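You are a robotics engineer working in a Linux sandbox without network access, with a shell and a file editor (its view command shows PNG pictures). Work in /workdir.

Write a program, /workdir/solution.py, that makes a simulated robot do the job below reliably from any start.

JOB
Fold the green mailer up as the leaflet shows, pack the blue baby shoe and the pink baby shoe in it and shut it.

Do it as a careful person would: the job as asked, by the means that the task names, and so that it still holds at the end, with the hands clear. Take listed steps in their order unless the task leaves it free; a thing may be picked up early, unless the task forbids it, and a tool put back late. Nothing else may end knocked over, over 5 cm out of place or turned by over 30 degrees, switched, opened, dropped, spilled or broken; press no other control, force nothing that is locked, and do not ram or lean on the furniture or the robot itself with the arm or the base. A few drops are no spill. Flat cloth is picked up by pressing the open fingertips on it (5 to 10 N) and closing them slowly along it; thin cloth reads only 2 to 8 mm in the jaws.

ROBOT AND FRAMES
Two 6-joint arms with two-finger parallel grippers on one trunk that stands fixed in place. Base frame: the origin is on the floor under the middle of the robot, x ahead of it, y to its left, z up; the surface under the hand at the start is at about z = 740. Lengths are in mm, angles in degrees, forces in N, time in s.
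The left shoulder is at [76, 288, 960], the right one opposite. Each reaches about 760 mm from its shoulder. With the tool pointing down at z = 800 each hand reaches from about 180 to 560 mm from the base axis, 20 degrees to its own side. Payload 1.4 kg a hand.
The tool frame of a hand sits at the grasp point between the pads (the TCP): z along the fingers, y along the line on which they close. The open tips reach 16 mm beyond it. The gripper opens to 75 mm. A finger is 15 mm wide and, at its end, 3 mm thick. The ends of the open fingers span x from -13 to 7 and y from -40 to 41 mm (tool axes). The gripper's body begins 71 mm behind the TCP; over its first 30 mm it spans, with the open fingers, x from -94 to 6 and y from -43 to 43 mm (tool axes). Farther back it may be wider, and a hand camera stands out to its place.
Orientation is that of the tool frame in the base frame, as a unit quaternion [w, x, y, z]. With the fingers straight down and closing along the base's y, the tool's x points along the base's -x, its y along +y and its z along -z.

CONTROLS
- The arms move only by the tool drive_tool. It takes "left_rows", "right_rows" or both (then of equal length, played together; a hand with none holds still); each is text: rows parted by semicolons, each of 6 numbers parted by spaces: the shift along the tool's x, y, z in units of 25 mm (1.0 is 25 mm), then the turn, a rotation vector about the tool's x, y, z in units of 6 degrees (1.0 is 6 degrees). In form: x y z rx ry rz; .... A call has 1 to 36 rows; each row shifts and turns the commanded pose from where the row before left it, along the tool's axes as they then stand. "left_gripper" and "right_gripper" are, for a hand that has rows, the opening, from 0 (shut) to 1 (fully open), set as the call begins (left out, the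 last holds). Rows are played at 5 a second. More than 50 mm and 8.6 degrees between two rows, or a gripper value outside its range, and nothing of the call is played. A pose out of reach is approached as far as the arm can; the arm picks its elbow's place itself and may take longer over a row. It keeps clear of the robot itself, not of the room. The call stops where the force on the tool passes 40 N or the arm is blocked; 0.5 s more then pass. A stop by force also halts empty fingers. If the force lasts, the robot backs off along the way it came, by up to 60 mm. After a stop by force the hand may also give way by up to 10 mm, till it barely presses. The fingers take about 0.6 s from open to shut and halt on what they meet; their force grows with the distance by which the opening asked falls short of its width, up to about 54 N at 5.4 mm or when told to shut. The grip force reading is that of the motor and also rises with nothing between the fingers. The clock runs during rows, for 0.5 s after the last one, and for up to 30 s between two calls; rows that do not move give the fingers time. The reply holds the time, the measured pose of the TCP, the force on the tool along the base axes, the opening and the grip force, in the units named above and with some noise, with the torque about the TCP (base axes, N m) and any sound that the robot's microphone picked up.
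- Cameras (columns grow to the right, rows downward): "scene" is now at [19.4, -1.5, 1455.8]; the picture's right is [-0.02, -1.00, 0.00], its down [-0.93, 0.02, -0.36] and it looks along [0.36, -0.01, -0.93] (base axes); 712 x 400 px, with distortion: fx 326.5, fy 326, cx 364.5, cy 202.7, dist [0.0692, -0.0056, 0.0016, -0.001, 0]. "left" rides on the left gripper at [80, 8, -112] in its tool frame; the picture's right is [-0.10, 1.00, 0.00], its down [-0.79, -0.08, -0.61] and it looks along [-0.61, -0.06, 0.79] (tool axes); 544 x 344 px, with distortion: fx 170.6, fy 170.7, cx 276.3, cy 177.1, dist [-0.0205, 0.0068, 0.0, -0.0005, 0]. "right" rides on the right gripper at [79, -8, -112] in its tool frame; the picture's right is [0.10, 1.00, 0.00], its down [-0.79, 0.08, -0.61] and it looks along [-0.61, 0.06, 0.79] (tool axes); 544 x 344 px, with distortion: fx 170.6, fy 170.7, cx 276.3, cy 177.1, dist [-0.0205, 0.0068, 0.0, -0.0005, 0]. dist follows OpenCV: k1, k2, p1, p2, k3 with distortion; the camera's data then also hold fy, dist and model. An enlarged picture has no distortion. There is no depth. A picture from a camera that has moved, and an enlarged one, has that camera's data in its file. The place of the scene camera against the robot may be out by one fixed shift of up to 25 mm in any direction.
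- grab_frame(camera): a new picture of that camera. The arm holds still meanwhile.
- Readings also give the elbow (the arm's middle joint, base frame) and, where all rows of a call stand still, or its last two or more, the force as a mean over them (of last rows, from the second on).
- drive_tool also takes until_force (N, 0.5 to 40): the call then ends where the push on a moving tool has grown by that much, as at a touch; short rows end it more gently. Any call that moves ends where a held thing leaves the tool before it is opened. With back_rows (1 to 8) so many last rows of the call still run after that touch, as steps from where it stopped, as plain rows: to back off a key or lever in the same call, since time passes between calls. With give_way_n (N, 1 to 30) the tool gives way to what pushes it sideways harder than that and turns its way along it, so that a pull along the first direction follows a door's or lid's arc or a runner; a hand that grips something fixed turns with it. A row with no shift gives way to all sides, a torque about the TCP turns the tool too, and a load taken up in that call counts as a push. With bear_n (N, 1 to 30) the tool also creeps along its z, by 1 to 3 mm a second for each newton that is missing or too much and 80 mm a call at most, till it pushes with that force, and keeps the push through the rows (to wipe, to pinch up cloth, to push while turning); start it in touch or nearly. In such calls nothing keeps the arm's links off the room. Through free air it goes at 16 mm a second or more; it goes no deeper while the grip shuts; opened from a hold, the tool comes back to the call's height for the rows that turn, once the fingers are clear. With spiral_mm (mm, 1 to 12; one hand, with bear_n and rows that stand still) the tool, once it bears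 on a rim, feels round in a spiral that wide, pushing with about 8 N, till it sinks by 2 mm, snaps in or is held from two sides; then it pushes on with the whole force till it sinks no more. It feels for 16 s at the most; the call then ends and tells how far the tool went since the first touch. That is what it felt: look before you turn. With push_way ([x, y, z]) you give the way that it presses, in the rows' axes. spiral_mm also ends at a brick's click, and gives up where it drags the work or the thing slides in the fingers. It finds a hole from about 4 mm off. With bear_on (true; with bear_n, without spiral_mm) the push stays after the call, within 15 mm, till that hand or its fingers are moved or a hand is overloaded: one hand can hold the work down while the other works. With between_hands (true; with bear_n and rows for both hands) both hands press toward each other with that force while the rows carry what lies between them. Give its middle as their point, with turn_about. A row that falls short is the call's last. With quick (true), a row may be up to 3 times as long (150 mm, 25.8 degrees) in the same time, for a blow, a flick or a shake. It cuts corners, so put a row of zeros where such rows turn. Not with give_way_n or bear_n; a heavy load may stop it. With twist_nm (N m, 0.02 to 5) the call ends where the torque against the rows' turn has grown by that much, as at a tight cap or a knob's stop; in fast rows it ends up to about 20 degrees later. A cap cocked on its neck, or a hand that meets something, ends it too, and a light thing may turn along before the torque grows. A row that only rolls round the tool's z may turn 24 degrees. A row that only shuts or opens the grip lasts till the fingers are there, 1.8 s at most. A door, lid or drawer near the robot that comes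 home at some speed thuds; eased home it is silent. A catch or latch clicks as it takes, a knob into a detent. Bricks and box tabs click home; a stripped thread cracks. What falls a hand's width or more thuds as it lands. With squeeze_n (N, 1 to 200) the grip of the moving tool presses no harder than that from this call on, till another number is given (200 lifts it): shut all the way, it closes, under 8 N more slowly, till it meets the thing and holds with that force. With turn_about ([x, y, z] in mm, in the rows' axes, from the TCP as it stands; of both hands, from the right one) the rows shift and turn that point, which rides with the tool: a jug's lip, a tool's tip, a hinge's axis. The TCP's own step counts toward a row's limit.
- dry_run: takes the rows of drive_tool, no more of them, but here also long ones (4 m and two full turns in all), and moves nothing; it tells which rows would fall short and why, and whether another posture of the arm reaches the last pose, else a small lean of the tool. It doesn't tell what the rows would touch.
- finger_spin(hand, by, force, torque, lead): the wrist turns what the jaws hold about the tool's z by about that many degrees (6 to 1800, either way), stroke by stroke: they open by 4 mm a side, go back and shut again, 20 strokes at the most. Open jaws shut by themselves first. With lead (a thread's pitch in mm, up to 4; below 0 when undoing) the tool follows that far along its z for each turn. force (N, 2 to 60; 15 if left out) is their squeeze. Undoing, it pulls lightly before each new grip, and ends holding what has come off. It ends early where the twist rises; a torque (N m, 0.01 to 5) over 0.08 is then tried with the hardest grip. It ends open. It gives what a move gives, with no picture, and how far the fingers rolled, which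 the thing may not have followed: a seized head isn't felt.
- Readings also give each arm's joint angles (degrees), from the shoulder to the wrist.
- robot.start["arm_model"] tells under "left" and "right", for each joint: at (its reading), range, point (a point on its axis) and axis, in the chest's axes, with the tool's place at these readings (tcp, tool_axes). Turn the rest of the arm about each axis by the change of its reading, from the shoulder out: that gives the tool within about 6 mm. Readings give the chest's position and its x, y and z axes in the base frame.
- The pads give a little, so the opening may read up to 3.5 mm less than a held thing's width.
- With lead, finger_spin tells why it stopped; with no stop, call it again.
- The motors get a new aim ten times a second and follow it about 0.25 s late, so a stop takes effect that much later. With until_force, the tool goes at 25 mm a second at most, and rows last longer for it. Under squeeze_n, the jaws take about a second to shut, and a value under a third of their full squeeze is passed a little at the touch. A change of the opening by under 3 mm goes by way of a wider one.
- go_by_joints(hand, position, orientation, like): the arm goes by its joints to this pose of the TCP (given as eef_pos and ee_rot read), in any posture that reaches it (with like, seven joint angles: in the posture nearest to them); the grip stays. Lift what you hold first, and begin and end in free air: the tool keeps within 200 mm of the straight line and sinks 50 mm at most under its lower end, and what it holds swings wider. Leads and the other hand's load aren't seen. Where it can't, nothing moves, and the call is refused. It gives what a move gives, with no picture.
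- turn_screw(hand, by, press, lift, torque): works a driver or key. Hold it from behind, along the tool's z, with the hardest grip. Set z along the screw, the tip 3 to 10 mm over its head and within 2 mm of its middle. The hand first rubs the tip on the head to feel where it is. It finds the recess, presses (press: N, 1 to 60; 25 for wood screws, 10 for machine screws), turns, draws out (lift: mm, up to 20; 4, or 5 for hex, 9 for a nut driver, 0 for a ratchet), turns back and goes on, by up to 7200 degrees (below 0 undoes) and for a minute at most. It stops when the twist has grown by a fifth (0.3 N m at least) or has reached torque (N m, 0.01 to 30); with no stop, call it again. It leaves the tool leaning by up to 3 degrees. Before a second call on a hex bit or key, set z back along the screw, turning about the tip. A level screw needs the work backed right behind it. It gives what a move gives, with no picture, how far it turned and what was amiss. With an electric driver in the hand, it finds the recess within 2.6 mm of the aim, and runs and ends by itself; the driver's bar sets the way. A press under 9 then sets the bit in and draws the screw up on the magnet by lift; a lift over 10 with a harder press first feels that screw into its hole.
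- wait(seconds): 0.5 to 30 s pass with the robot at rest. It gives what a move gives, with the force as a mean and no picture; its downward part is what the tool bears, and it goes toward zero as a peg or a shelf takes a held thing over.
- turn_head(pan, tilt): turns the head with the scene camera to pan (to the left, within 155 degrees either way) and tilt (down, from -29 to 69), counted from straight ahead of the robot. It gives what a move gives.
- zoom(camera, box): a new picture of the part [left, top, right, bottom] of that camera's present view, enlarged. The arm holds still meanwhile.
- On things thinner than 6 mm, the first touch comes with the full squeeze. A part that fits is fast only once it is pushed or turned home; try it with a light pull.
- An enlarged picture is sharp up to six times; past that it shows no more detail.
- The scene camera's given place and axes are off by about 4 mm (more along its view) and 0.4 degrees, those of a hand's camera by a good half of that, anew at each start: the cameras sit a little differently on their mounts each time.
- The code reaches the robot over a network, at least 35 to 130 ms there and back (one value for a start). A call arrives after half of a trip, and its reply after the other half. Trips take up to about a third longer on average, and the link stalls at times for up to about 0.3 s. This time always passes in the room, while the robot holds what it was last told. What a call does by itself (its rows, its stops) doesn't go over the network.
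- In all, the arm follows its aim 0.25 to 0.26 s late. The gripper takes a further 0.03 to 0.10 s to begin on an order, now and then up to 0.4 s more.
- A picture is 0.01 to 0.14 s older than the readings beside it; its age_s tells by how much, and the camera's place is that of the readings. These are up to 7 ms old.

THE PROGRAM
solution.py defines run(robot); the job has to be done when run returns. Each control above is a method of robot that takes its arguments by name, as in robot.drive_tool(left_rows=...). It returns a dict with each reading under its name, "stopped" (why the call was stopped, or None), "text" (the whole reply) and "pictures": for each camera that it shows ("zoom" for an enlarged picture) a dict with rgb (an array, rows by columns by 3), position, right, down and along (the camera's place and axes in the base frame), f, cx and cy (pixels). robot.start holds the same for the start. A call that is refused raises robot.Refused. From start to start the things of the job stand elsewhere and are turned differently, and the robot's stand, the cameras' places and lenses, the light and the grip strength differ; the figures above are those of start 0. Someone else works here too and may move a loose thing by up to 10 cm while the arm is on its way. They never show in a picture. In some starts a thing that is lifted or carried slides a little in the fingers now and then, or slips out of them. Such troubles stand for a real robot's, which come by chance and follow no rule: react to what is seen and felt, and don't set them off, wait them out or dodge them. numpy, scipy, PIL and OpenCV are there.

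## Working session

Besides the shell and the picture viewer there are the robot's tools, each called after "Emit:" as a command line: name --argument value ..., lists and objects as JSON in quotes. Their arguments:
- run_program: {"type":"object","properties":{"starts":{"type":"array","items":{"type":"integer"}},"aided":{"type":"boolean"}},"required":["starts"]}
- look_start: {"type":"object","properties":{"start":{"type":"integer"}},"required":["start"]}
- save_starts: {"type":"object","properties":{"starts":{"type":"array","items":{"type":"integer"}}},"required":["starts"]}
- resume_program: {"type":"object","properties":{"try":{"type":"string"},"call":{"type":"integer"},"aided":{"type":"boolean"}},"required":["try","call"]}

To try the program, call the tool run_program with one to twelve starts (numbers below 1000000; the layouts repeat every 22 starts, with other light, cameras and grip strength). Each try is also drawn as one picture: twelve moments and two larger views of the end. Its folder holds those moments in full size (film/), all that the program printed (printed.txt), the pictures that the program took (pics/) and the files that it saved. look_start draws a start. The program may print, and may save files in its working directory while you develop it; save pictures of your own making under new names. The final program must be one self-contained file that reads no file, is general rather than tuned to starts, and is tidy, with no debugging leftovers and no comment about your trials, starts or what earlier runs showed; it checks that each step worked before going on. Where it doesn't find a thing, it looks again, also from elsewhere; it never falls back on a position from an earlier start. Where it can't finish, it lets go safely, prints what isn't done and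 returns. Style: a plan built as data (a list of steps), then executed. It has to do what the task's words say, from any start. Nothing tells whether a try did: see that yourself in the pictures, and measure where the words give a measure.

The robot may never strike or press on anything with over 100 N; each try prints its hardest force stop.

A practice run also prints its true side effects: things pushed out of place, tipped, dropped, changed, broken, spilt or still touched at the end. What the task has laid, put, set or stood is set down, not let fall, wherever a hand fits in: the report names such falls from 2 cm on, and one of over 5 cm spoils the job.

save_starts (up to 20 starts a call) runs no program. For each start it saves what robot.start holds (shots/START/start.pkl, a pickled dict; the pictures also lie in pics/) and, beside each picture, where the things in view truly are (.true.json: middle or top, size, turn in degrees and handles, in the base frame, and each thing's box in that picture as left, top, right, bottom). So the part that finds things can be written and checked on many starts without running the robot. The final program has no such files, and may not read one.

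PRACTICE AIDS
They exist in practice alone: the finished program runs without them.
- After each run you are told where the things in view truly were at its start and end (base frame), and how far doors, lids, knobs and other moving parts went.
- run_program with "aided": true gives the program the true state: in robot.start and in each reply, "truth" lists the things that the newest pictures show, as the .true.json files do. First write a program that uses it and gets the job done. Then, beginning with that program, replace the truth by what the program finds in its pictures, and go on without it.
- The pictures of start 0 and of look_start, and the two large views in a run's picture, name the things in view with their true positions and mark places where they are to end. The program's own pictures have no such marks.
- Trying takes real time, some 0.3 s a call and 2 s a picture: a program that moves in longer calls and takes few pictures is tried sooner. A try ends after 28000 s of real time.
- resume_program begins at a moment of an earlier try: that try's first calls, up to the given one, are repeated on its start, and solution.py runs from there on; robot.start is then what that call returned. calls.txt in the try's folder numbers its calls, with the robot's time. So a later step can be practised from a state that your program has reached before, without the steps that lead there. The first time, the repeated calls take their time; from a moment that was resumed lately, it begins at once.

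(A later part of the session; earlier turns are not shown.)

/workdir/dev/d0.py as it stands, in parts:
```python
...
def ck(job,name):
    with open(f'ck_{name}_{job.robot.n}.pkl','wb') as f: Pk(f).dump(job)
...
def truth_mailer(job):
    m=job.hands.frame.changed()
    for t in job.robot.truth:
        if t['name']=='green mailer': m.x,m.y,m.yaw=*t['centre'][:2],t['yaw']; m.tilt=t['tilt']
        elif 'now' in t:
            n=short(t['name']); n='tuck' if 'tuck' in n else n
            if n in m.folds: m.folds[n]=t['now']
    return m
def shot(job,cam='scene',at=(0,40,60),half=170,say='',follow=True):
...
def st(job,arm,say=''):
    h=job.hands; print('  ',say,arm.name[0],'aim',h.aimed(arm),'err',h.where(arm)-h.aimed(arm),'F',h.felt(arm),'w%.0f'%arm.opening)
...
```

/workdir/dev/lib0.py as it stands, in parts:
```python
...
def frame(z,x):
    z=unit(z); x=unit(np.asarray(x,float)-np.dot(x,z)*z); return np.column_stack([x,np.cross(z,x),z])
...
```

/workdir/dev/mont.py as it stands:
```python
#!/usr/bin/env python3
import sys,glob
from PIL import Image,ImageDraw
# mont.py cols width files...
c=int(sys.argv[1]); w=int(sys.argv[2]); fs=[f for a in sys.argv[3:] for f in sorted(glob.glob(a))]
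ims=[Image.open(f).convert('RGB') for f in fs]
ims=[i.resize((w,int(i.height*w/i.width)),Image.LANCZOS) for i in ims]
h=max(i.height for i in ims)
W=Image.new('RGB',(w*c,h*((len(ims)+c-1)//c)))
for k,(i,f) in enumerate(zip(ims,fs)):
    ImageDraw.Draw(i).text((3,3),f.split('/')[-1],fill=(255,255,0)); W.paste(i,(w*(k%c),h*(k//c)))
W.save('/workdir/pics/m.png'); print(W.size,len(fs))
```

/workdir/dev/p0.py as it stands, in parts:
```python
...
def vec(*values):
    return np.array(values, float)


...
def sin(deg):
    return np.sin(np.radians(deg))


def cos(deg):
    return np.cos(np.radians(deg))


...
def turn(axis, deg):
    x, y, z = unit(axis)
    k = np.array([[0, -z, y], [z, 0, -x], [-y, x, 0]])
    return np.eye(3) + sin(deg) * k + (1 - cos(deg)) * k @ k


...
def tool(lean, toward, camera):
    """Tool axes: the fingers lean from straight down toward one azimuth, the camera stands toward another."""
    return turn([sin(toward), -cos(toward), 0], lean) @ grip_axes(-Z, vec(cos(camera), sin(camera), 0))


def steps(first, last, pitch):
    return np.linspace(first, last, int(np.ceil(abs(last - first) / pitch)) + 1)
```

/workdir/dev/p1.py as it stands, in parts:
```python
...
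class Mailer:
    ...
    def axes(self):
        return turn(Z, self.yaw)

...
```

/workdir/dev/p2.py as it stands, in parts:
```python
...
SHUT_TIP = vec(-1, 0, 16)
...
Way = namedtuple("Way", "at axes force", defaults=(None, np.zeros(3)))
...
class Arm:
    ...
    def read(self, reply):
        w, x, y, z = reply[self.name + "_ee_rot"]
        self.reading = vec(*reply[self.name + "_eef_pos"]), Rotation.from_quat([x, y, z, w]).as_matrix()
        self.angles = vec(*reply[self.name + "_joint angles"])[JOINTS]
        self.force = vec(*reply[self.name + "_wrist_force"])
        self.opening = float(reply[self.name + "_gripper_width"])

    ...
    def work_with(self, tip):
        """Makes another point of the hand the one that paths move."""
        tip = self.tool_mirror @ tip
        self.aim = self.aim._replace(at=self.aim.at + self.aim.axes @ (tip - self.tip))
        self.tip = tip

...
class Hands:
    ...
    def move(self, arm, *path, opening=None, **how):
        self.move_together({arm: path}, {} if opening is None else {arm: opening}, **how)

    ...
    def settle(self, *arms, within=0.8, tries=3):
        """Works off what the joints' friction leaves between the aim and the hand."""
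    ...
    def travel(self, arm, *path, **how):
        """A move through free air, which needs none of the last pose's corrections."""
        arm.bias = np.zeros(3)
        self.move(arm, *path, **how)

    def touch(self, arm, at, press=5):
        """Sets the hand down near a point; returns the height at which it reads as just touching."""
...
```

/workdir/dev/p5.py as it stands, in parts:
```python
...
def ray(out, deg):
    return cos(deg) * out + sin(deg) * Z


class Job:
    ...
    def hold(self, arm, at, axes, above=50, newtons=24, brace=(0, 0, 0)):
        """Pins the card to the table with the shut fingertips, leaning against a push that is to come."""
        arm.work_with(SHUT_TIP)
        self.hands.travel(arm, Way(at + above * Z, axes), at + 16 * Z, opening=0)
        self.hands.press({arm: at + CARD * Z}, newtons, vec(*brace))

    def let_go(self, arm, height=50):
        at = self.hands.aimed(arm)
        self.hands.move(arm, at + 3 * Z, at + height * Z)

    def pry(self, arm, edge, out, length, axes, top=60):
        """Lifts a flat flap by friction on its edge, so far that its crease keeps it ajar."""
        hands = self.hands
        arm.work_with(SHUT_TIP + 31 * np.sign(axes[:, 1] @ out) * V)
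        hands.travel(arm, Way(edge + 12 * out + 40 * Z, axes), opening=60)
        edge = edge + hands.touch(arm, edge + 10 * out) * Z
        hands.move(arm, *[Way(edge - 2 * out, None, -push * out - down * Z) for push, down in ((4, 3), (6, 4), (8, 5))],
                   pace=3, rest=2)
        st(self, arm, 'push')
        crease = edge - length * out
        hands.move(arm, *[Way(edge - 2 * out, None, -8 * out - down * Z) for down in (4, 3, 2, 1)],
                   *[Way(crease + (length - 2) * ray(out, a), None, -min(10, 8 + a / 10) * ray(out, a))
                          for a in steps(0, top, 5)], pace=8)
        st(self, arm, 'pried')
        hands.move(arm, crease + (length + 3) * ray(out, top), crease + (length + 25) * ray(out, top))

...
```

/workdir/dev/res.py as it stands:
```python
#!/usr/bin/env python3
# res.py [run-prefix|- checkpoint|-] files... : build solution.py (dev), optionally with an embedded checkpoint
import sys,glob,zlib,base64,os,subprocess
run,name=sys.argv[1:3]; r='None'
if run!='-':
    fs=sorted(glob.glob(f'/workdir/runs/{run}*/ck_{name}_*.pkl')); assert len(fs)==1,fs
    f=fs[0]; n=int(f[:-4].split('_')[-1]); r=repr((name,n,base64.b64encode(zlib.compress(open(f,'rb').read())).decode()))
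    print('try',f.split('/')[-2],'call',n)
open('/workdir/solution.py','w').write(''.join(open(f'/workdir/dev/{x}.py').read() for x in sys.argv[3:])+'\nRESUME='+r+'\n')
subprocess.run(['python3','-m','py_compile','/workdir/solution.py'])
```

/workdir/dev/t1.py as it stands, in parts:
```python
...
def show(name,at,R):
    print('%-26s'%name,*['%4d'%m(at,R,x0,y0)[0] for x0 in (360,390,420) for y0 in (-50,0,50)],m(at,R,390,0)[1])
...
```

Emit:
run_program --starts '[12]' --aided true

```text
start 12: the program ran to its end; ended at 166 s after 103 calls; force stops 0; side effects: shoe mailer is still touched; picture: runs/032_start12/film.png
truly, at the start (base frame, mm): green mailer middle [386.0, -37.0, 741.0], turned -80.0 degrees; blue baby shoe middle [400.0, 349.0, 768.0], turned -22.0 degrees; green mailer inside top [390.0, -37.0, 743.0], turned -80.0 degrees; pink baby shoe middle [468.0, -381.0, 768.0], turned -26.0 degrees; green mailer right front ear middle [309.0, -167.0, 741.0], turned to -0.0 degrees (shut 90.0, open 0.0); green mailer left wall top middle [356.0, 125.0, 741.0], turned to 0.0 degrees (shut 90.0, open 0.0); green mailer left inner wall middle [349.0, 163.0, 741.0], turned to 0.0 degrees (shut 90.0, open 0.0); green mailer left outer wall middle [363.0, 86.0, 741.0], turned to -0.0 degrees (shut 90.0, open 0.0); green mailer left front ear middle [268.0, 57.0, 741.0], turned to -0.0 degrees (shut 90.0, open 0.0); green mailer front wall middle [288.0, -55.0, 741.0], turned to 0.0 degrees (shut 90.0, open 0.0); green mailer right outer wall middle [409.0, -160.0, 741.0], turned to 0.0 degrees (shut 90.0, open 0.0); green mailer right wall top middle [416.0, -199.0, 741.0], turned to 0.0 degrees (shut 90.0, open 0.0); green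 mailer right inner wall middle [423.0, -238.0, 741.0], turned to 0.0 degrees (shut 90.0, open 0.0); green mailer left back ear middle [463.0, 93.0, 741.0], turned to 0.0 degrees (shut 90.0, open 0.0); green mailer right back ear middle [504.0, -131.0, 741.0], turned to 0.0 degrees (shut 90.0, open 0.0); green mailer back wall middle [485.0, -19.0, 741.0], turned to -0.0 degrees (shut 90.0, open 0.0)
truly, at the end (base frame, mm): green mailer middle [409.0, 4.0, 741.0], turned -93.0 degrees; blue baby shoe middle [400.0, 349.0, 768.0], turned -22.0 degrees; green mailer inside top [413.0, 4.0, 743.0], turned -93.0 degrees; pink baby shoe middle [468.0, -381.0, 768.0], turned -26.0 degrees; green mailer right front ear middle [304.0, -105.0, 746.0], turned to 0.0 degrees (shut 90.0, open 0.0); green mailer front wall middle [309.0, 9.0, 746.0], turned to 6.6 degrees (shut 90.0, open 0.0); green mailer right outer wall middle [403.0, -121.0, 742.0], turned to 0.2 degrees (shut 90.0, open 0.0); green mailer right wall top middle [401.0, -161.0, 742.0], turned to -0.1 degrees (shut 90.0, open 0.0); green mailer right inner wall middle [399.0, -199.0, 750.0], turned to 13.1 degrees (shut 90.0, open 0.0); green mailer right back ear middle [502.0, -114.0, 742.0], turned to 0.0 degrees (shut 90.0, open 0.0); green mailer left back ear middle [513.0, 113.0, 742.0], turned to 0.1 degrees (shut 90.0, open 0.0); green mailer back wall middle [509.0, -1.0, 742.0], turned to -0.0 degrees (shut 90.0, open 0.0); green mailer left lid wing middle [613.0, 97.0, 751.0], turned to 20.3 degrees (shut 90.0, open 0.0); green mailer left inner wall middle [418.0, 207.0, 751.0], turned to 15.6 degrees (shut 90.0, open 0.0); green mailer left front ear middle [315.0, 122.0, 746.0], turned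 to 0.0 degrees (shut 90.0, open 0.0); green mailer left wall top middle [416.0, 169.0, 742.0], turned to -0.1 degrees (shut 90.0, open 0.0)
truly, parts that move: green mailer right front ear turns from 90 (shut) to 0 (open) degrees: -0 at the start, -0 to -0 on the way, 0 at the end; green mailer left wall top turns from 90 (shut) to 0 (open) degrees: 0 at the start, -0.1 to 11.3 on the way, -0.1 at the end; green mailer left inner wall turns from 90 (shut) to 0 (open) degrees: 0 at the start, -0.1 to 40.4 on the way, 15.6 at the end; green mailer left outer wall turns from 90 (shut) to 0 (open) degrees: -0 at the start, -0 to -0 on the way, 0 at the end; green mailer left front ear turns from 90 (shut) to 0 (open) degrees: -0 at the start, -0 to -0 on the way, 0 at the end; green mailer front wall turns from 90 (shut) to 0 (open) degrees: 0 at the start, 0 to 6.6 on the way, 6.6 at the end; green mailer right outer wall turns from 90 (shut) to 0 (open) degrees: 0 at the start, 0 to 0.2 on the way, 0.2 at the end; green mailer right wall top turns from 90 (shut) to 0 (open) degrees: 0 at the start, -0.1 to 12.9 on the way, -0.1 at the end
 [4]  386,-37,-80   
    l aim [75.  0.  3.] err [ 3.5 -0.5 -5.3] F [ 1.1 -0.7 10.4] w0
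    r aim [75. -0.  3.] err [ 2.  -1.  -2.7] F [ 0.3 -1.3  9.9] w0
 [10]  395,-7,-87   
 [12]  399,-1,-88   
 [14]  399,0,-89   
 [20]  399,0,-89   
   push r aim [234.8   0.   -1.8] err [-0.9 -0.9 -0.7] F [6.8 3.4 6.4] w61
   pried r aim [199.3  -0.   59.6] err [ 9.8 -0.5 -6.6] F [6.6 1.6 5. ] w61
 [31]  399,0,-89  Rinn=13 
 [37]  399,1,-89   
   push l aim [234.8  -0.   -3.2] err [ 3.4 -1.3 -0.3] F [10.2 -1.4  5. ] w61
   pried l aim [199.3   0.   58.3] err [11.9 -1.1 -3.5] F [8.8 1.6 5.9] w60
 [48]  399,1,-89  Linn=16 Rinn=13 
 [54]  400,1,-89  Linn=16 
   push l aim [137.5 203.   -1.7] err [ 2.2 -3.  -1.3] F [12.1 -4.2  8. ] w61
   pried l aim [115.9 203.   44.6] err [ 9.1 -2.  -7. ] F [11.7 -2.9  6. ] w61
 [65]  400,2,-89  Linn=16 Lwin=15 
 [70]  400,2,-89  Linn=16 Lwin=15 
   push l aim [  60. -134.   -1.] err [ 1.3 -2.3 -0.6] F [-3.6 -6.2  4.1] w61
   pried l aim [ 60.  -98.9  59.8] err [-1.3 15.5 -6.2] F [ 1.  -0.8 -0.3] w60
 [82]  400,4,-90  fro=7 Linn=16 Lwin=15 
 [86]  403,6,-90  fro=7 Linn=16 Rinn=13 
floor -4.72380793627057
    l aim [122.  210.   -2.7] err [ 6.1 -0.2 -0.8] F [4.8 4.5 2. ] w0
 [95]  408,4,-93  fro=7 Linn=16 Rinn=13 
 [97]  408,4,-93  fro=7 Linn=16 Rinn=13 
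 [99]  408,4,-93  fro=7 Linn=16 Rinn=13 
 [101]  408,4,-93  fro=7 Lwin=20 Rinn=13 
 [103]  409,4,-93  fro=7 Linn=16 Lwin=20 Rinn=13
```

```bash
cd /workdir/dev; python3 -c "
exec(open('t1.py').read().split('if __name__')[0])
def arc(a):
    return vec(110,63.7,0)+146*(cos(a)*V+sin(a)*Z), turn(tool(62,165,-105)[:,2],0)@tool(62,165,-105)
for sg in (1,):
 for a in (0,30,60,90,120):
  T=tool(62,165,-105); T=turn(-T[:,2],a/2)@T; s=np.sign(-T[2,1])
  print(np.round(T.T*100).ravel(),s); show('a%d'%a,vec(110,63.7+146*cos(a),146*sin(a))-T@vec(0,s*38,0),T)
"
cat > e.py <<'EOF'
def lower_pad(axes,w): return SHUT_TIP-(w/2+1)*np.sign(axes[2,1])*V
def back(job,top):
    h=job.hands; L,R=h.both
    job.hold(R,vec(50,-40,0),tool(38,145,-35),above=40,newtons=20); shot(job,half=300)
    T=tool(62,165,-105); L.work_with(lower_pad(T,75))
    h.travel(L,Way(vec(170,150,120),T),vec(155,210,25),opening=75)
    f=h.touch(L,vec(152,210,2)); print('floor',f)
    h.move(L,vec(152,210,f+1),vec(114,210,f+1),pace=8,rest=1); st(job,L)
    def arc(a): return Way(vec(114-6*min(a/20,1),63.7,0)+146*ray(V,a),turn(-T[:,2],a/2)@T)
    for a,b in ((2,45),(50,90),(90,105),(105,top)):
        h.move(L,*[arc(x) for x in steps(a,b,6)],pace=15,rest=1); shot(job,half=250,follow=False)
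    h.move(L,*[arc(x) for x in steps(top,75,6)],pace=15); shot(job,half=250)
    h.move(L,arc(75).at-70*T[:,2],pace=15); shot(job,half=250)
def front(job,top):
    h=job.hands; L,R=h.both
    T=tool(18,90,0); L.work_with(lower_pad(T,40))
    h.travel(L,Way(vec(130,-150,120),T),vec(60,-148,30),opening=40)
    f=h.touch(L,vec(60,-146,0)); print('floor',f)
    c=vec(60,-63.7,1.3); now=h.frame.folds['front']
    def arc(a): return Way(c+72*ray(-V,a)+min(8,72*sin(a)-1)*T[:,2],None,-4*max(0,1-a/70)*ray(-V,a))
    h.move(L,vec(60,-140,f+1),arc(now),pace=4,rest=1); st(job,L)
    for a,b in ((now,45),(50,90),(90,top)):
        h.move(L,*[arc(x) for x in steps(a,b,6)],pace=10,rest=1); st(job,L); shot(job,half=250,follow=False)
    h.move(L,*[arc(x) for x in steps(top,75,6)],pace=10); h.move(L,arc(75).at+40*Z,vec(160,-100,130)); shot(job,half=250)
def experiment(job,at):
    h=job.hands; L,R=h.both
    shot(job,half=300); back(job,120); ck(job,'back')
    job.let_go(R,30); job.hold(R,vec(55,10,0),tool(40,175,-5),above=30,newtons=20); shot(job,half=300)
    front(job,108); ck(job,'front')
EOF
./res.py 032 pried p0 p1 p2 p3 p5 d0 e
```

```text
[[-148.  -88.    2.  -88.    2. -118.]
 [ 173.  118.  175.   88.  178.  118.]]
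[[  60. -300.  919.]
 [  78. -291.  960.]
 [ 110. -275. 1222.]
 [ 335. -163. 1238.]
 [ 371. -146. 1164.]
 [ 336. -163. 1129.]] [ 292. -162.  997.] [[ 233. -137.   77.]
 [ 215. -127.   36.]
 [ 183. -110. -226.]
 [ -44.    1. -240.]
 [ -80.   17. -166.]
 [ -44.    0. -131.]]
[-26. -97.  -0. -45.  12.  88. -85.  23. -47.] -1.0
a0                           29   31   34   29   31   34  -99   11   11 [ 4. 76. 52. 20. 34. 37.]
[-13. -96. -23. -51. -13.  85. -85.  23. -47.] -1.0
a30                          29   32   35   29   32   35   29   31   34 [ 5. 58. 68. 20. 34. 23.]
[  0. -90. -44. -52. -38.  76. -85.  23. -47.] -1.0
a60                          29   33   37   29   33   36   29   32   36 [ 7. 38. 91. 16. 35. 11.]
[ 14. -77. -62. -50. -60.  62. -85.  23. -47.] -1.0
a90                          30   34   40   30   34   39   30   34   38 [  9.  19. 116.   8.  36.  -1.]
[ 26. -59. -76. -45. -78.  44. -85.  23. -47.] -1.0
a120                         30   28   29   30   35   36   30   35   41 [ 13.   5. 140.  -6.  39. -12.]
try 032_start12 call 82
```

Emit:
resume_program --try "032_start12" --call 82 --aided true

```text
start 12: the program ran to its end; ended at 192 s after 44 calls; force stops 0; side effects: shoe mailer is still touched; picture: runs/033_start12/film.png
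truly, at the start (base frame, mm): green mailer middle [386.0, -37.0, 741.0], turned -80.0 degrees; blue baby shoe middle [400.0, 349.0, 768.0], turned -22.0 degrees; green mailer inside top [390.0, -37.0, 743.0], turned -80.0 degrees; pink baby shoe middle [468.0, -381.0, 768.0], turned -26.0 degrees; green mailer right front ear middle [309.0, -167.0, 741.0], turned to -0.0 degrees (shut 90.0, open 0.0); green mailer left wall top middle [356.0, 125.0, 741.0], turned to 0.0 degrees (shut 90.0, open 0.0); green mailer left inner wall middle [349.0, 163.0, 741.0], turned to 0.0 degrees (shut 90.0, open 0.0); green mailer left outer wall middle [363.0, 86.0, 741.0], turned to -0.0 degrees (shut 90.0, open 0.0); green mailer left front ear middle [268.0, 57.0, 741.0], turned to -0.0 degrees (shut 90.0, open 0.0); green mailer front wall middle [288.0, -55.0, 741.0], turned to 0.0 degrees (shut 90.0, open 0.0); green mailer right outer wall middle [409.0, -160.0, 741.0], turned to 0.0 degrees (shut 90.0, open 0.0); green mailer right wall top middle [416.0, -199.0, 741.0], turned to 0.0 degrees (shut 90.0, open 0.0); green mailer right inner wall middle [423.0, -238.0, 741.0], turned to 0.0 degrees (shut 90.0, open 0.0); green mailer left back ear middle [463.0, 93.0, 741.0], turned to 0.0 degrees (shut 90.0, open 0.0); green mailer right back ear middle [504.0, -131.0, 741.0], turned to 0.0 degrees (shut 90.0, open 0.0); green mailer back wall middle [485.0, -19.0, 741.0], turned to -0.0 degrees (shut 90.0, open 0.0)
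truly, at the end (base frame, mm): green mailer middle [410.0, 8.0, 741.0], turned -91.0 degrees; blue baby shoe middle [400.0, 349.0, 768.0], turned -22.0 degrees; green mailer inside top [414.0, 8.0, 743.0], turned -91.0 degrees; pink baby shoe middle [468.0, -381.0, 768.0], turned -26.0 degrees; green mailer right outer wall middle [408.0, -117.0, 742.0], turned to 0.0 degrees (shut 90.0, open 0.0); green mailer right back ear middle [498.0, -106.0, 766.0], turned to 0.1 degrees (shut 90.0, open 0.0); green mailer right wall top middle [408.0, -156.0, 742.0], turned to -0.1 degrees (shut 90.0, open 0.0); green mailer back wall middle [500.0, 8.0, 767.0], turned to 44.3 degrees (shut 90.0, open 0.0); green mailer right front ear middle [310.0, -104.0, 745.0], turned to 0.0 degrees (shut 90.0, open 0.0); green mailer front wall middle [310.0, 9.0, 745.0], turned to 6.2 degrees (shut 90.0, open 0.0); green mailer right inner wall middle [408.0, -195.0, 750.0], turned to 13.7 degrees (shut 90.0, open 0.0); green mailer left front ear middle [312.0, 123.0, 745.0], turned to 0.0 degrees (shut 90.0, open 0.0); green mailer right lid wing middle [570.0, -98.0, 837.0], turned to 0.2 degrees (shut 90.0, open 0.0); green mailer left inner wall middle [412.0, 211.0, 751.0], turned to 15.1 degrees (shut 90.0, open 0.0); green mailer left wall top middle [411.0, 173.0, 742.0], turned to -0.1 degrees (shut 90.0, open 0.0); green mailer left outer wall middle [411.0, 133.0, 742.0], turned to 0.0 degrees (shut 90.0, open 0.0)
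truly, parts that move: green mailer right front ear turns from 90 (shut) to 0 (open) degrees: -0 at the start, -0 to -0 on the way, 0 at the end; green mailer left wall top turns from 90 (shut) to 0 (open) degrees: 0 at the start, -0.1 to 12.3 on the way, -0.1 at the end; green mailer left inner wall turns from 90 (shut) to 0 (open) degrees: 0 at the start, -0.1 to 38.8 on the way, 15.1 at the end; green mailer left outer wall turns from 90 (shut) to 0 (open) degrees: -0 at the start, -0 to -0 on the way, 0 at the end; green mailer left front ear turns from 90 (shut) to 0 (open) degrees: -0 at the start, -0 to -0 on the way, 0 at the end; green mailer front wall turns from 90 (shut) to 0 (open) degrees: 0 at the start, 0 to 7 on the way, 6.2 at the end; green mailer right outer wall turns from 90 (shut) to 0 (open) degrees: 0 at the start, 0 to 0.3 on the way, 0 at the end; green mailer right wall top turns from 90 (shut) to 0 (open) degrees: 0 at the start, -0.1 to 12.8 on the way, -0.1 at the end
 [83]  402,2,-89  fro=5 Linn=15 Lwin=14 
 [88]  404,4,-89  fro=5 Linn=15 Rinn=14 
floor -4.519646220091554
    l aim [114.  210.   -3.5] err [2.1 1.  0.1] F [2.2 3.1 2.6] w75
 [96]  405,4,-89 tilt1 bac=34 fro=5 Lwin=32 lid=7 Rinn=14 
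 [98]  405,5,-89  bac=83 fro=5 Lwin=29 lid=6 Rinn=14 
 [100]  405,5,-89  bac=100 fro=5 Lwin=28 lid=6 Rinn=14 
 [102]  404,6,-88  bac=107 fro=5 Lwin=48 lid=3 Rinn=14 tuc=-1 
 [104]  405,6,-88  bac=68 fro=5 Lwin=28 lid=2 Rinn=14 tuc=-1 
 [106]  405,6,-88  bac=45 fro=5 Linn=15 Lwin=22 Rinn=14 
 [111]  405,6,-88  bac=45 fro=5 Lwin=22 Rinn=14 
floor -0.43505828474908415
    l aim [  60.  -133.6    2.6] err [-1.  -0.   2.6] F [ 1.3 -3.6 -0.6] w40
    l aim [  60.  -112.1   44.6] err [-3.4  2.4 -0.1] F [-2.3  1.1 -0.7] w40
 [119]  410,8,-91  bac=44 fro=6 Rinn=14 
    l aim [ 60.  -61.2  65.7] err [-4.3  1.6  1.7] F [ 2.  -2.3  0. ] w40
 [121]  410,8,-91  bac=44 fro=6 Rinn=14 
    l aim [ 60.  -39.   62.2] err [-4.3  2.7  2.1] F [ 2.4 -2.5  0.2] w40
 [123]  410,8,-91  bac=44 fro=6 Linn=15 Rinn=14 
 [126]  410,8,-91  bac=44 fro=6 Linn=15 Rinn=14
```

```bash
cd /workdir/dev; python3 - <<'EOF'
s=open('p5.py').read()
s=s.replace("-min(10, 8 + a / 10) * ray(out, a))","-min(most, 8 + a / 5) * ray(out, a))").replace("axes, top=60):","axes, top=60, most=10):")
open('p5.py','w').write(s)
EOF
cat > e.py <<'EOF'
def experiment(job,at):
    h=job.hands; L,R=h.both
    job.let_go(R,30); job.hold(R,vec(60,35,0),tool(45,180,-20),above=30,newtons=24,brace=(0,-4,0)); shot(job,half=300)
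    T=tool(7,90,0)
    h.travel(L,Way(vec(130,-140,110),T))
    job.pry(L,vec(60,-136,0),-V,72.3,T,most=12); shot(job,half=300)
    T=tool(18,90,0); L.work_with(SHUT_TIP)
    h.travel(L,Way(vec(70,-155,50),T),vec(70,-150,8),opening=0,rest=2); h.settle(L)
    c=vec(70,-63.7,1.3)
    def arc(a): return Way(c+(62 if a>60 else 74-a/5)*ray(-V,a)+4*ray(-V,a-90)-8*max(0,1-a/60)*Z,None,-3*max(0,1-a/60)*ray(-V,a))
    h.move(L,arc(14),pace=4,rest=1); st(job,L)
    for top,hold in ((60,0),(90,0),(90,20),(120,0),(150,0),(150,20)):
        h.move(L,*[arc(x) for x in steps(14,top,8)],pace=12,rest=1)
        if hold: job.robot.wait(seconds=hold)
        st(job,L); shot(job,'left',follow=False,say='at %d'%top)
        h.move(L,*[arc(x) for x in steps(top,14,8)],pace=12,rest=1); shot(job,'left',follow=False,say='free')
    job.robot.wait(seconds=20); shot(job,'left',follow=False,say='later')
EOF
./res.py 033 back p0 p1 p2 p3 p5 d0 e
```

```text
try 033_start12 call 106
```

Emit:
resume_program --try "033_start12" --call 106 --aided true

```text
start 12: the program ran to its end; ended at 297 s after 45 calls; force stops 0; side effects: shoe mailer is still touched; picture: runs/034_start12/film.png
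truly, at the start (base frame, mm): green mailer middle [386.0, -37.0, 741.0], turned -80.0 degrees; blue baby shoe middle [400.0, 349.0, 768.0], turned -22.0 degrees; green mailer inside top [390.0, -37.0, 743.0], turned -80.0 degrees; pink baby shoe middle [468.0, -381.0, 768.0], turned -26.0 degrees; green mailer right front ear middle [309.0, -167.0, 741.0], turned to -0.0 degrees (shut 90.0, open 0.0); green mailer left wall top middle [356.0, 125.0, 741.0], turned to 0.0 degrees (shut 90.0, open 0.0); green mailer left inner wall middle [349.0, 163.0, 741.0], turned to 0.0 degrees (shut 90.0, open 0.0); green mailer left outer wall middle [363.0, 86.0, 741.0], turned to -0.0 degrees (shut 90.0, open 0.0); green mailer left front ear middle [268.0, 57.0, 741.0], turned to -0.0 degrees (shut 90.0, open 0.0); green mailer front wall middle [288.0, -55.0, 741.0], turned to 0.0 degrees (shut 90.0, open 0.0); green mailer right outer wall middle [409.0, -160.0, 741.0], turned to 0.0 degrees (shut 90.0, open 0.0); green mailer right wall top middle [416.0, -199.0, 741.0], turned to 0.0 degrees (shut 90.0, open 0.0); green mailer right inner wall middle [423.0, -238.0, 741.0], turned to 0.0 degrees (shut 90.0, open 0.0); green mailer left back ear middle [463.0, 93.0, 741.0], turned to 0.0 degrees (shut 90.0, open 0.0); green mailer right back ear middle [504.0, -131.0, 741.0], turned to 0.0 degrees (shut 90.0, open 0.0); green mailer back wall middle [485.0, -19.0, 741.0], turned to -0.0 degrees (shut 90.0, open 0.0)
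truly, at the end (base frame, mm): green mailer middle [421.0, 10.0, 741.0], turned -96.0 degrees; blue baby shoe middle [400.0, 349.0, 768.0], turned -22.0 degrees; green mailer inside top [425.0, 10.0, 743.0], turned -96.0 degrees; pink baby shoe middle [468.0, -381.0, 768.0], turned -26.0 degrees; green mailer left front ear middle [334.0, 134.0, 745.0], turned to 0.0 degrees (shut 90.0, open 0.0); green mailer right outer wall middle [407.0, -114.0, 742.0], turned to 0.0 degrees (shut 90.0, open 0.0); green mailer front wall middle [321.0, 21.0, 745.0], turned to 6.0 degrees (shut 90.0, open 0.0); green mailer right back ear middle [498.0, -113.0, 765.0], turned to 0.1 degrees (shut 90.0, open 0.0); green mailer back wall middle [511.0, 0.0, 766.0], turned to 42.6 degrees (shut 90.0, open 0.0); green mailer right wall top middle [403.0, -154.0, 742.0], turned to -0.1 degrees (shut 90.0, open 0.0); green mailer right front ear middle [310.0, -93.0, 745.0], turned to 0.0 degrees (shut 90.0, open 0.0); green mailer right inner wall middle [399.0, -192.0, 750.0], turned to 13.7 degrees (shut 90.0, open 0.0); green mailer left outer wall middle [434.0, 134.0, 742.0], turned to 0.0 degrees (shut 90.0, open 0.0); green mailer left wall top middle [438.0, 174.0, 742.0], turned to -0.1 degrees (shut 90.0, open 0.0); green mailer right lid wing middle [573.0, -111.0, 833.0], turned to 0.2 degrees (shut 90.0, open 0.0); green mailer lid middle [584.0, -7.0, 833.0], turned to -0.1 degrees (shut 90.0, open 0.0)
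truly, parts that move: green mailer right front ear turns from 90 (shut) to 0 (open) degrees: -0 at the start, -0 to -0 on the way, 0 at the end; green mailer left wall top turns from 90 (shut) to 0 (open) degrees: 0 at the start, -0.1 to 0 on the way, -0.1 at the end; green mailer left inner wall turns from 90 (shut) to 0 (open) degrees: 0 at the start, 0 to 15.1 on the way, 15 at the end; green mailer left outer wall turns from 90 (shut) to 0 (open) degrees: -0 at the start, -0 to 0.1 on the way, 0 at the end; green mailer left front ear turns from 90 (shut) to 0 (open) degrees: -0 at the start, -0 to -0 on the way, 0 at the end; green mailer front wall turns from 90 (shut) to 0 (open) degrees: 0 at the start, 0 to 6.9 on the way, 6 at the end; green mailer right outer wall turns from 90 (shut) to 0 (open) degrees: 0 at the start, 0 to 0.2 on the way, 0 at the end; green mailer right wall top turns from 90 (shut) to 0 (open) degrees: 0 at the start, -0.1 to 0 on the way, -0.1 at the end
 [111]  405,6,-88  bac=45 fro=5 Lwin=22 Rinn=14 
   push l aim [  60.  -134.    -1.2] err [9.3 7.2 2.6] F [ 5.  -5.7  1.7] w60
   pried l aim [ 60.  -98.9  59.6] err [-1.  18.7 -4.3] F [ 2.6 -1.8  0.1] w60
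 [120]  420,10,-95  bac=43 fro=6 Rinn=14 
    l aim [  70.  -133.8    8.5] err [ 5.  -1.5 -0.5] F [ 1.2 -4.7  1. ] w0
    l aim [ 70.  -98.2  53. ] err [ 0.4  2.9 -0.4] F [ 1.2 -1.2  0.3] w0
 [125] at 60 421,10,-96  bac=43 fro=6 Linn=15 Rinn=14 
 [127] free 421,10,-96  bac=43 fro=6 Linn=15 Rinn=14 
    l aim [ 70.  -67.7  63.3] err [1.6 1.1 1.4] F [ 1.5 -1.3  1.1] w0
 [129] at 90 421,10,-96  bac=43 fro=6 Linn=15 Rinn=14 
 [131] free 421,10,-96  bac=43 fro=6 Linn=15 Rinn=14 
    l aim [ 70.  -67.7  63.3] err [1.8 2.3 0. ] F [ 1.7 -1.9  1.1] w0
 [134] at 90 421,10,-96  bac=43 fro=6 Linn=15 Rinn=14 
 [136] free 421,10,-96  bac=43 fro=6 Linn=15 Rinn=14 
    l aim [ 70.  -36.2  57. ] err [3.7 0.3 2. ] F [ 1.1 -1.5  0.3] w0
 [138] at 120 421,10,-96  bac=43 fro=6 Linn=15 Rinn=14 
 [140] free 421,10,-96  bac=43 fro=6 Linn=15 Rinn=14 
    l aim [ 70.  -12.   35.8] err [ 4.1 -0.7  0.9] F [ 2.  -2.3  1.4] w0
 [142] at 150 421,10,-96  bac=43 fro=6 Linn=15 Rinn=14 
 [144] free 421,10,-96  bac=43 fro=6 Linn=15 Rinn=14 
    l aim [ 70.  -12.   35.8] err [ 3.6 -1.5  1.3] F [ 2.5 -2.1  0.9] w0
 [147] at 150 421,10,-96  bac=43 fro=6 Linn=15 Rinn=14 
 [149] free 421,10,-96  bac=43 fro=6 Linn=15 Rinn=14 
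 [151] later 421,10,-96  bac=43 fro=6 Linn=15 Rinn=14
```

```bash
cd /workdir/dev; cat > e.py <<'EOF'
def experiment(job,at):
    h=job.hands; L,R=h.both
    L.work_with(SHUT_TIP); T=tool(55,165,-105)
    h.travel(L,Way(vec(200,110,120),T),vec(175,110,30),opening=0,rest=2); shot(job,half=300)
    def arc(e):
        b=h.frame.folds['back']+5*cos(e); w=ray(V,b); n=ray(V,b+90)
        r=lambda a:cos(a)*U+sin(a)*n
        return vec(84.2,63.7,1.3)+52*w+46*r(e)+(9 if e<40 else 5)*r(e-90)
    h.move(L,arc(-15)+35*U,arc(-15))
    for top,hold in ((60,0),(90,0),(90,20),(125,0),(160,0),(160,20)):
        h.move(L,*[arc(x) for x in steps(0,top,10)],pace=12,rest=1)
        if hold: job.robot.wait(seconds=hold)
        f=h.frame; shot(job,say='at %d'%top); h.frame=f
        h.move(L,*[arc(x) for x in steps(top,0,10)],pace=12,rest=1); shot(job,say='free')
    job.robot.wait(seconds=20); shot(job,follow=False,say='later')
EOF
sed -i 's/    m=job.hands.frame.changed()/    m=job.hands.frame.changed()/' d0.py; ./res.py 033 back p0 p1 p2 p3 p5 d0 e
```

```text
try 033_start12 call 106
```

Emit:
resume_program --try "033_start12" --call 106 --aided true

```text
start 12: the program ran to its end; ended at 272 s after 31 calls; force stops 0; side effects: shoe mailer is still touched; shoe mailer left back ear is still touched; picture: runs/035_start12/film.png
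truly, at the start (base frame, mm): green mailer middle [386.0, -37.0, 741.0], turned -80.0 degrees; blue baby shoe middle [400.0, 349.0, 768.0], turned -22.0 degrees; green mailer inside top [390.0, -37.0, 743.0], turned -80.0 degrees; pink baby shoe middle [468.0, -381.0, 768.0], turned -26.0 degrees; green mailer right front ear middle [309.0, -167.0, 741.0], turned to -0.0 degrees (shut 90.0, open 0.0); green mailer left wall top middle [356.0, 125.0, 741.0], turned to 0.0 degrees (shut 90.0, open 0.0); green mailer left inner wall middle [349.0, 163.0, 741.0], turned to 0.0 degrees (shut 90.0, open 0.0); green mailer left outer wall middle [363.0, 86.0, 741.0], turned to -0.0 degrees (shut 90.0, open 0.0); green mailer left front ear middle [268.0, 57.0, 741.0], turned to -0.0 degrees (shut 90.0, open 0.0); green mailer front wall middle [288.0, -55.0, 741.0], turned to 0.0 degrees (shut 90.0, open 0.0); green mailer right outer wall middle [409.0, -160.0, 741.0], turned to 0.0 degrees (shut 90.0, open 0.0); green mailer right wall top middle [416.0, -199.0, 741.0], turned to 0.0 degrees (shut 90.0, open 0.0); green mailer right inner wall middle [423.0, -238.0, 741.0], turned to 0.0 degrees (shut 90.0, open 0.0); green mailer left back ear middle [463.0, 93.0, 741.0], turned to 0.0 degrees (shut 90.0, open 0.0); green mailer right back ear middle [504.0, -131.0, 741.0], turned to 0.0 degrees (shut 90.0, open 0.0); green mailer back wall middle [485.0, -19.0, 741.0], turned to -0.0 degrees (shut 90.0, open 0.0)
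truly, at the end (base frame, mm): green mailer middle [411.0, 3.0, 741.0], turned -92.0 degrees; blue baby shoe middle [400.0, 349.0, 768.0], turned -22.0 degrees; green mailer inside top [415.0, 3.0, 743.0], turned -92.0 degrees; pink baby shoe middle [468.0, -381.0, 768.0], turned -26.0 degrees; green mailer left back ear middle [514.0, 114.0, 742.0], turned to -0.1 degrees (shut 90.0, open 0.0); green mailer right front ear middle [309.0, -107.0, 745.0], turned to 0.0 degrees (shut 90.0, open 0.0); green mailer front wall middle [312.0, 7.0, 745.0], turned to 5.4 degrees (shut 90.0, open 0.0); green mailer right outer wall middle [407.0, -122.0, 742.0], turned to 0.0 degrees (shut 90.0, open 0.0); green mailer left lid wing middle [614.0, 99.0, 755.0], turned to 21.6 degrees (shut 90.0, open 0.0); green mailer left outer wall middle [416.0, 128.0, 742.0], turned to 0.0 degrees (shut 90.0, open 0.0); green mailer left wall top middle [417.0, 168.0, 742.0], turned to -0.1 degrees (shut 90.0, open 0.0); green mailer right wall top middle [406.0, -161.0, 742.0], turned to -0.1 degrees (shut 90.0, open 0.0); green mailer left inner wall middle [418.0, 206.0, 751.0], turned to 15.0 degrees (shut 90.0, open 0.0); green mailer back wall middle [512.0, 0.0, 743.0], turned to 1.6 degrees (shut 90.0, open 0.0); green mailer right inner wall middle [405.0, -200.0, 750.0], turned to 13.7 degrees (shut 90.0, open 0.0); green mailer right back ear middle [507.0, -114.0, 743.0], turned to 0.1 degrees (shut 90.0, open 0.0)
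truly, parts that move: green mailer right front ear turns from 90 (shut) to 0 (open) degrees: -0 at the start, -0 to -0 on the way, 0 at the end; green mailer left wall top turns from 90 (shut) to 0 (open) degrees: 0 at the start, -0.1 to 0 on the way, -0.1 at the end; green mailer left inner wall turns from 90 (shut) to 0 (open) degrees: 0 at the start, 0 to 15.1 on the way, 15 at the end; green mailer left outer wall turns from 90 (shut) to 0 (open) degrees: -0 at the start, -0 to 0.1 on the way, 0 at the end; green mailer left front ear turns from 90 (shut) to 0 (open) degrees: -0 at the start, -0 to -0 on the way, 0 at the end; green mailer front wall turns from 90 (shut) to 0 (open) degrees: 0 at the start, 0 to 5.4 on the way, 5.4 at the end; green mailer right outer wall turns from 90 (shut) to 0 (open) degrees: 0 at the start, 0 to 0.2 on the way, 0 at the end; green mailer right wall top turns from 90 (shut) to 0 (open) degrees: 0 at the start, -0.1 to 0 on the way, -0.1 at the end
 [108]  405,6,-88  bac=45 fro=5 Linn=15 Lwin=22 Rinn=14 
 [111] at 60 410,3,-91  bac=51 fro=5 LBear=58 Linn=15 Lwin=22 Rinn=14 
 [113] free 410,3,-91  bac=26 fro=5 LBear=25 Linn=15 Lwin=22 Rinn=14 
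 [115] at 90 410,2,-92  bac=17 fro=5 LBear=26 Linn=15 Lwin=22 Rinn=14 
 [117] free 410,2,-92  bac=10 fro=5 LBear=14 Linn=15 Lwin=22 Rinn=14 
 [120] at 90 411,3,-92  bac=8 fro=5 LBear=17 Linn=15 Lwin=22 Rinn=14 
 [122] free 411,3,-92  bac=6 fro=5 LBear=6 Linn=15 Lwin=22 Rinn=14 
 [124] at 125 411,3,-92  bac=8 fro=5 LBear=16 Lwin=22 Rinn=14 
 [126] free 411,3,-92  bac=4 fro=5 Linn=15 Lwin=22 Rinn=14 
 [128] at 160 411,3,-92  bac=8 fro=5 LBear=12 Lwin=22 Rinn=14 
 [130] free 411,3,-92  bac=2 fro=5 Linn=15 Lwin=22 Rinn=14 
 [133] at 160 411,3,-92  bac=7 fro=5 LBear=11 Lwin=22 Rinn=14 
 [135] free 411,3,-92  bac=2 fro=5 Linn=15 Lwin=22 Rinn=14 
 [137] later 411,3,-92  bac=2 fro=5 Linn=15 Lwin=22 Rinn=14
```

```bash
cd /workdir; ls runs/033*/pics/*png | tr '\n' ' '; dev/mont.py 3 600 $(ls runs/033*/pics/*png | sed -n '6,8p') $(ls runs/035*/pics/*png | sed -n '2,4p')
```

```text
runs/033_start12/pics/104_zoom.png runs/033_start12/pics/105_zoom.png runs/033_start12/pics/111_zoom.png runs/033_start12/pics/121_zoom.png runs/033_start12/pics/123_zoom.png runs/033_start12/pics/125_zoom.png runs/033_start12/pics/128_zoom.png runs/033_start12/pics/130_zoom.png runs/033_start12/pics/132_zoom.png runs/033_start12/pics/138_zoom.png runs/033_start12/pics/147_zoom.png runs/033_start12/pics/149_zoom.png runs/033_start12/pics/152_zoom.png runs/033_start12/pics/155_zoom.png (1800, 670) 6
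```

View /workdir/pics/m.png

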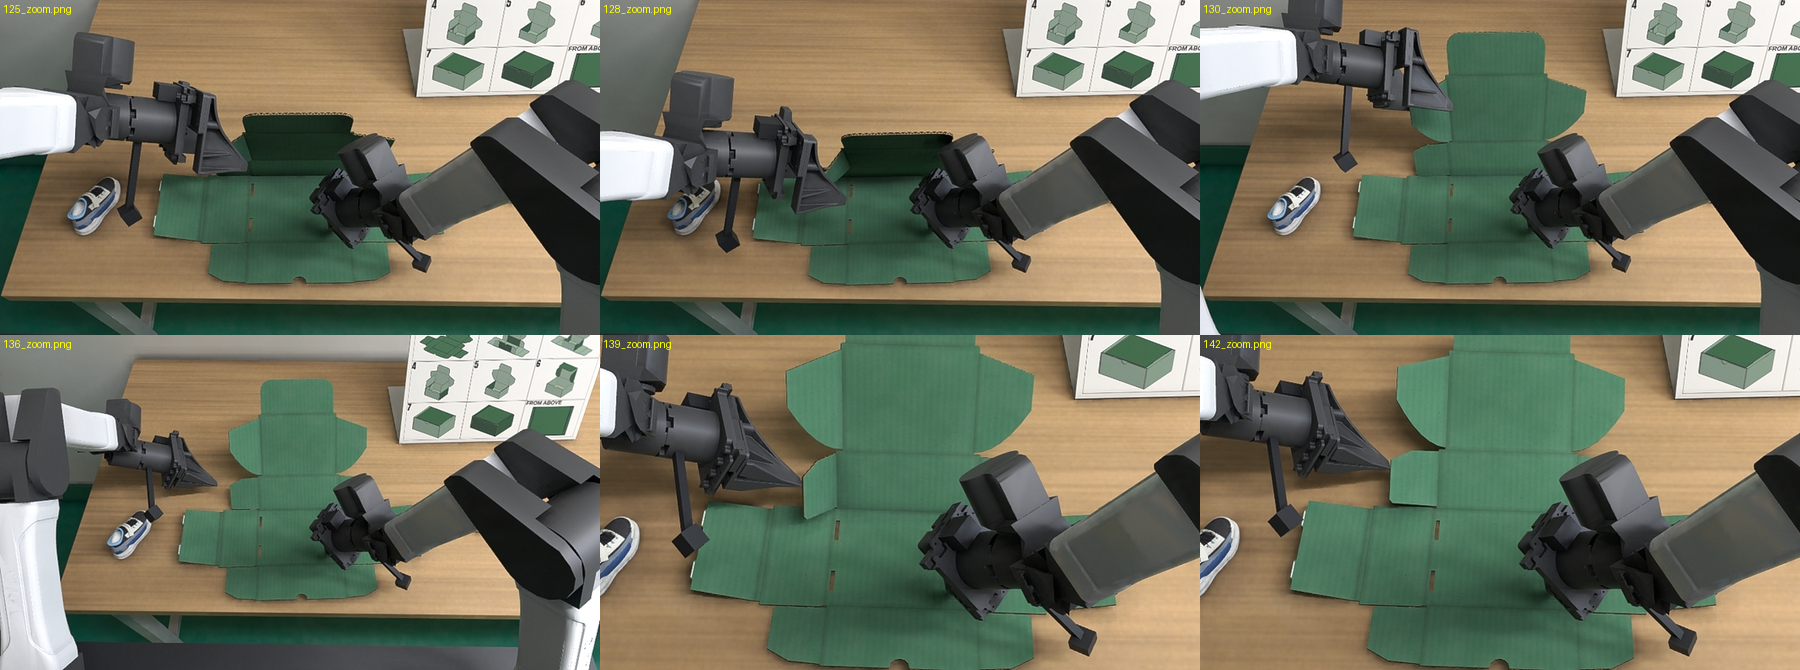

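```bash
cd /workdir/dev; cat > e.py <<'EOF'
def experiment(job,at):
    h=job.hands; L,R=h.both
    h.travel(R,Way(vec(200,-100,90),tool(7,180,-90)))
    job.hold(L,vec(20,-50,0),tool(35,180,-90),brace=(-2,0,0)); shot(job,half=300)
    job.pry(R,vec(143.5,-95,0),U,59.3,tool(7,180,-90)); R.work_with(SHUT_TIP)
    h.move(R,Way(vec(160,-105,40),tool(25,180,-90)),vec(158,-105,5),opening=0,rest=2); h.settle(R); shot(job,'right',say='pried'); ck(job,'ear')
    def arc(c,l,a):
        k=max(0,1-a/60)
        return Way(c+(l-12+12*k)*ray(U,a)+4*ray(U,a-90)-11*k*Z,tool(25-min(a,120)/6,180,-90),-2*k*ray(U,a))
    c=vec(84.2,-105,1.3)
    for top,hold in ((60,0),(90,0),(90,20),(125,0),(165,0),(165,20)):
        h.move(R,*[arc(c,59,x) for x in steps(15,top,10)],pace=12,rest=1)
        if hold: job.robot.wait(seconds=hold)
        shot(job,'right',say='at %d'%top)
        h.move(R,*[arc(c,59,x) for x in steps(top,15,10)],vec(158,-105,7),pace=12,rest=1); shot(job,'right',say='free')
    job.robot.wait(seconds=20); shot(job,'right',say='later')
    h.move(R,vec(170,-105,90),vec(255,0,60),vec(252,0,5),rest=2); h.settle(R)
    c=vec(87.6,0,1.3)
    for top,hold in ((70,0),(100,0),(130,0),(130,20)):
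        h.move(R,*[arc(c,146,x) for x in steps(7,top,6)],pace=15,rest=1)
        if hold: job.robot.wait(seconds=hold)
        shot(job,'right',say='at %d'%top)
        h.move(R,*[arc(c,146,x) for x in steps(top,7,6)],vec(252,0,7),pace=15,rest=1); shot(job,'right',say='free')
EOF
./res.py 032 inner p0 p1 p2 p3 p5 d0 e
```

```text
try 032_start12 call 48
```

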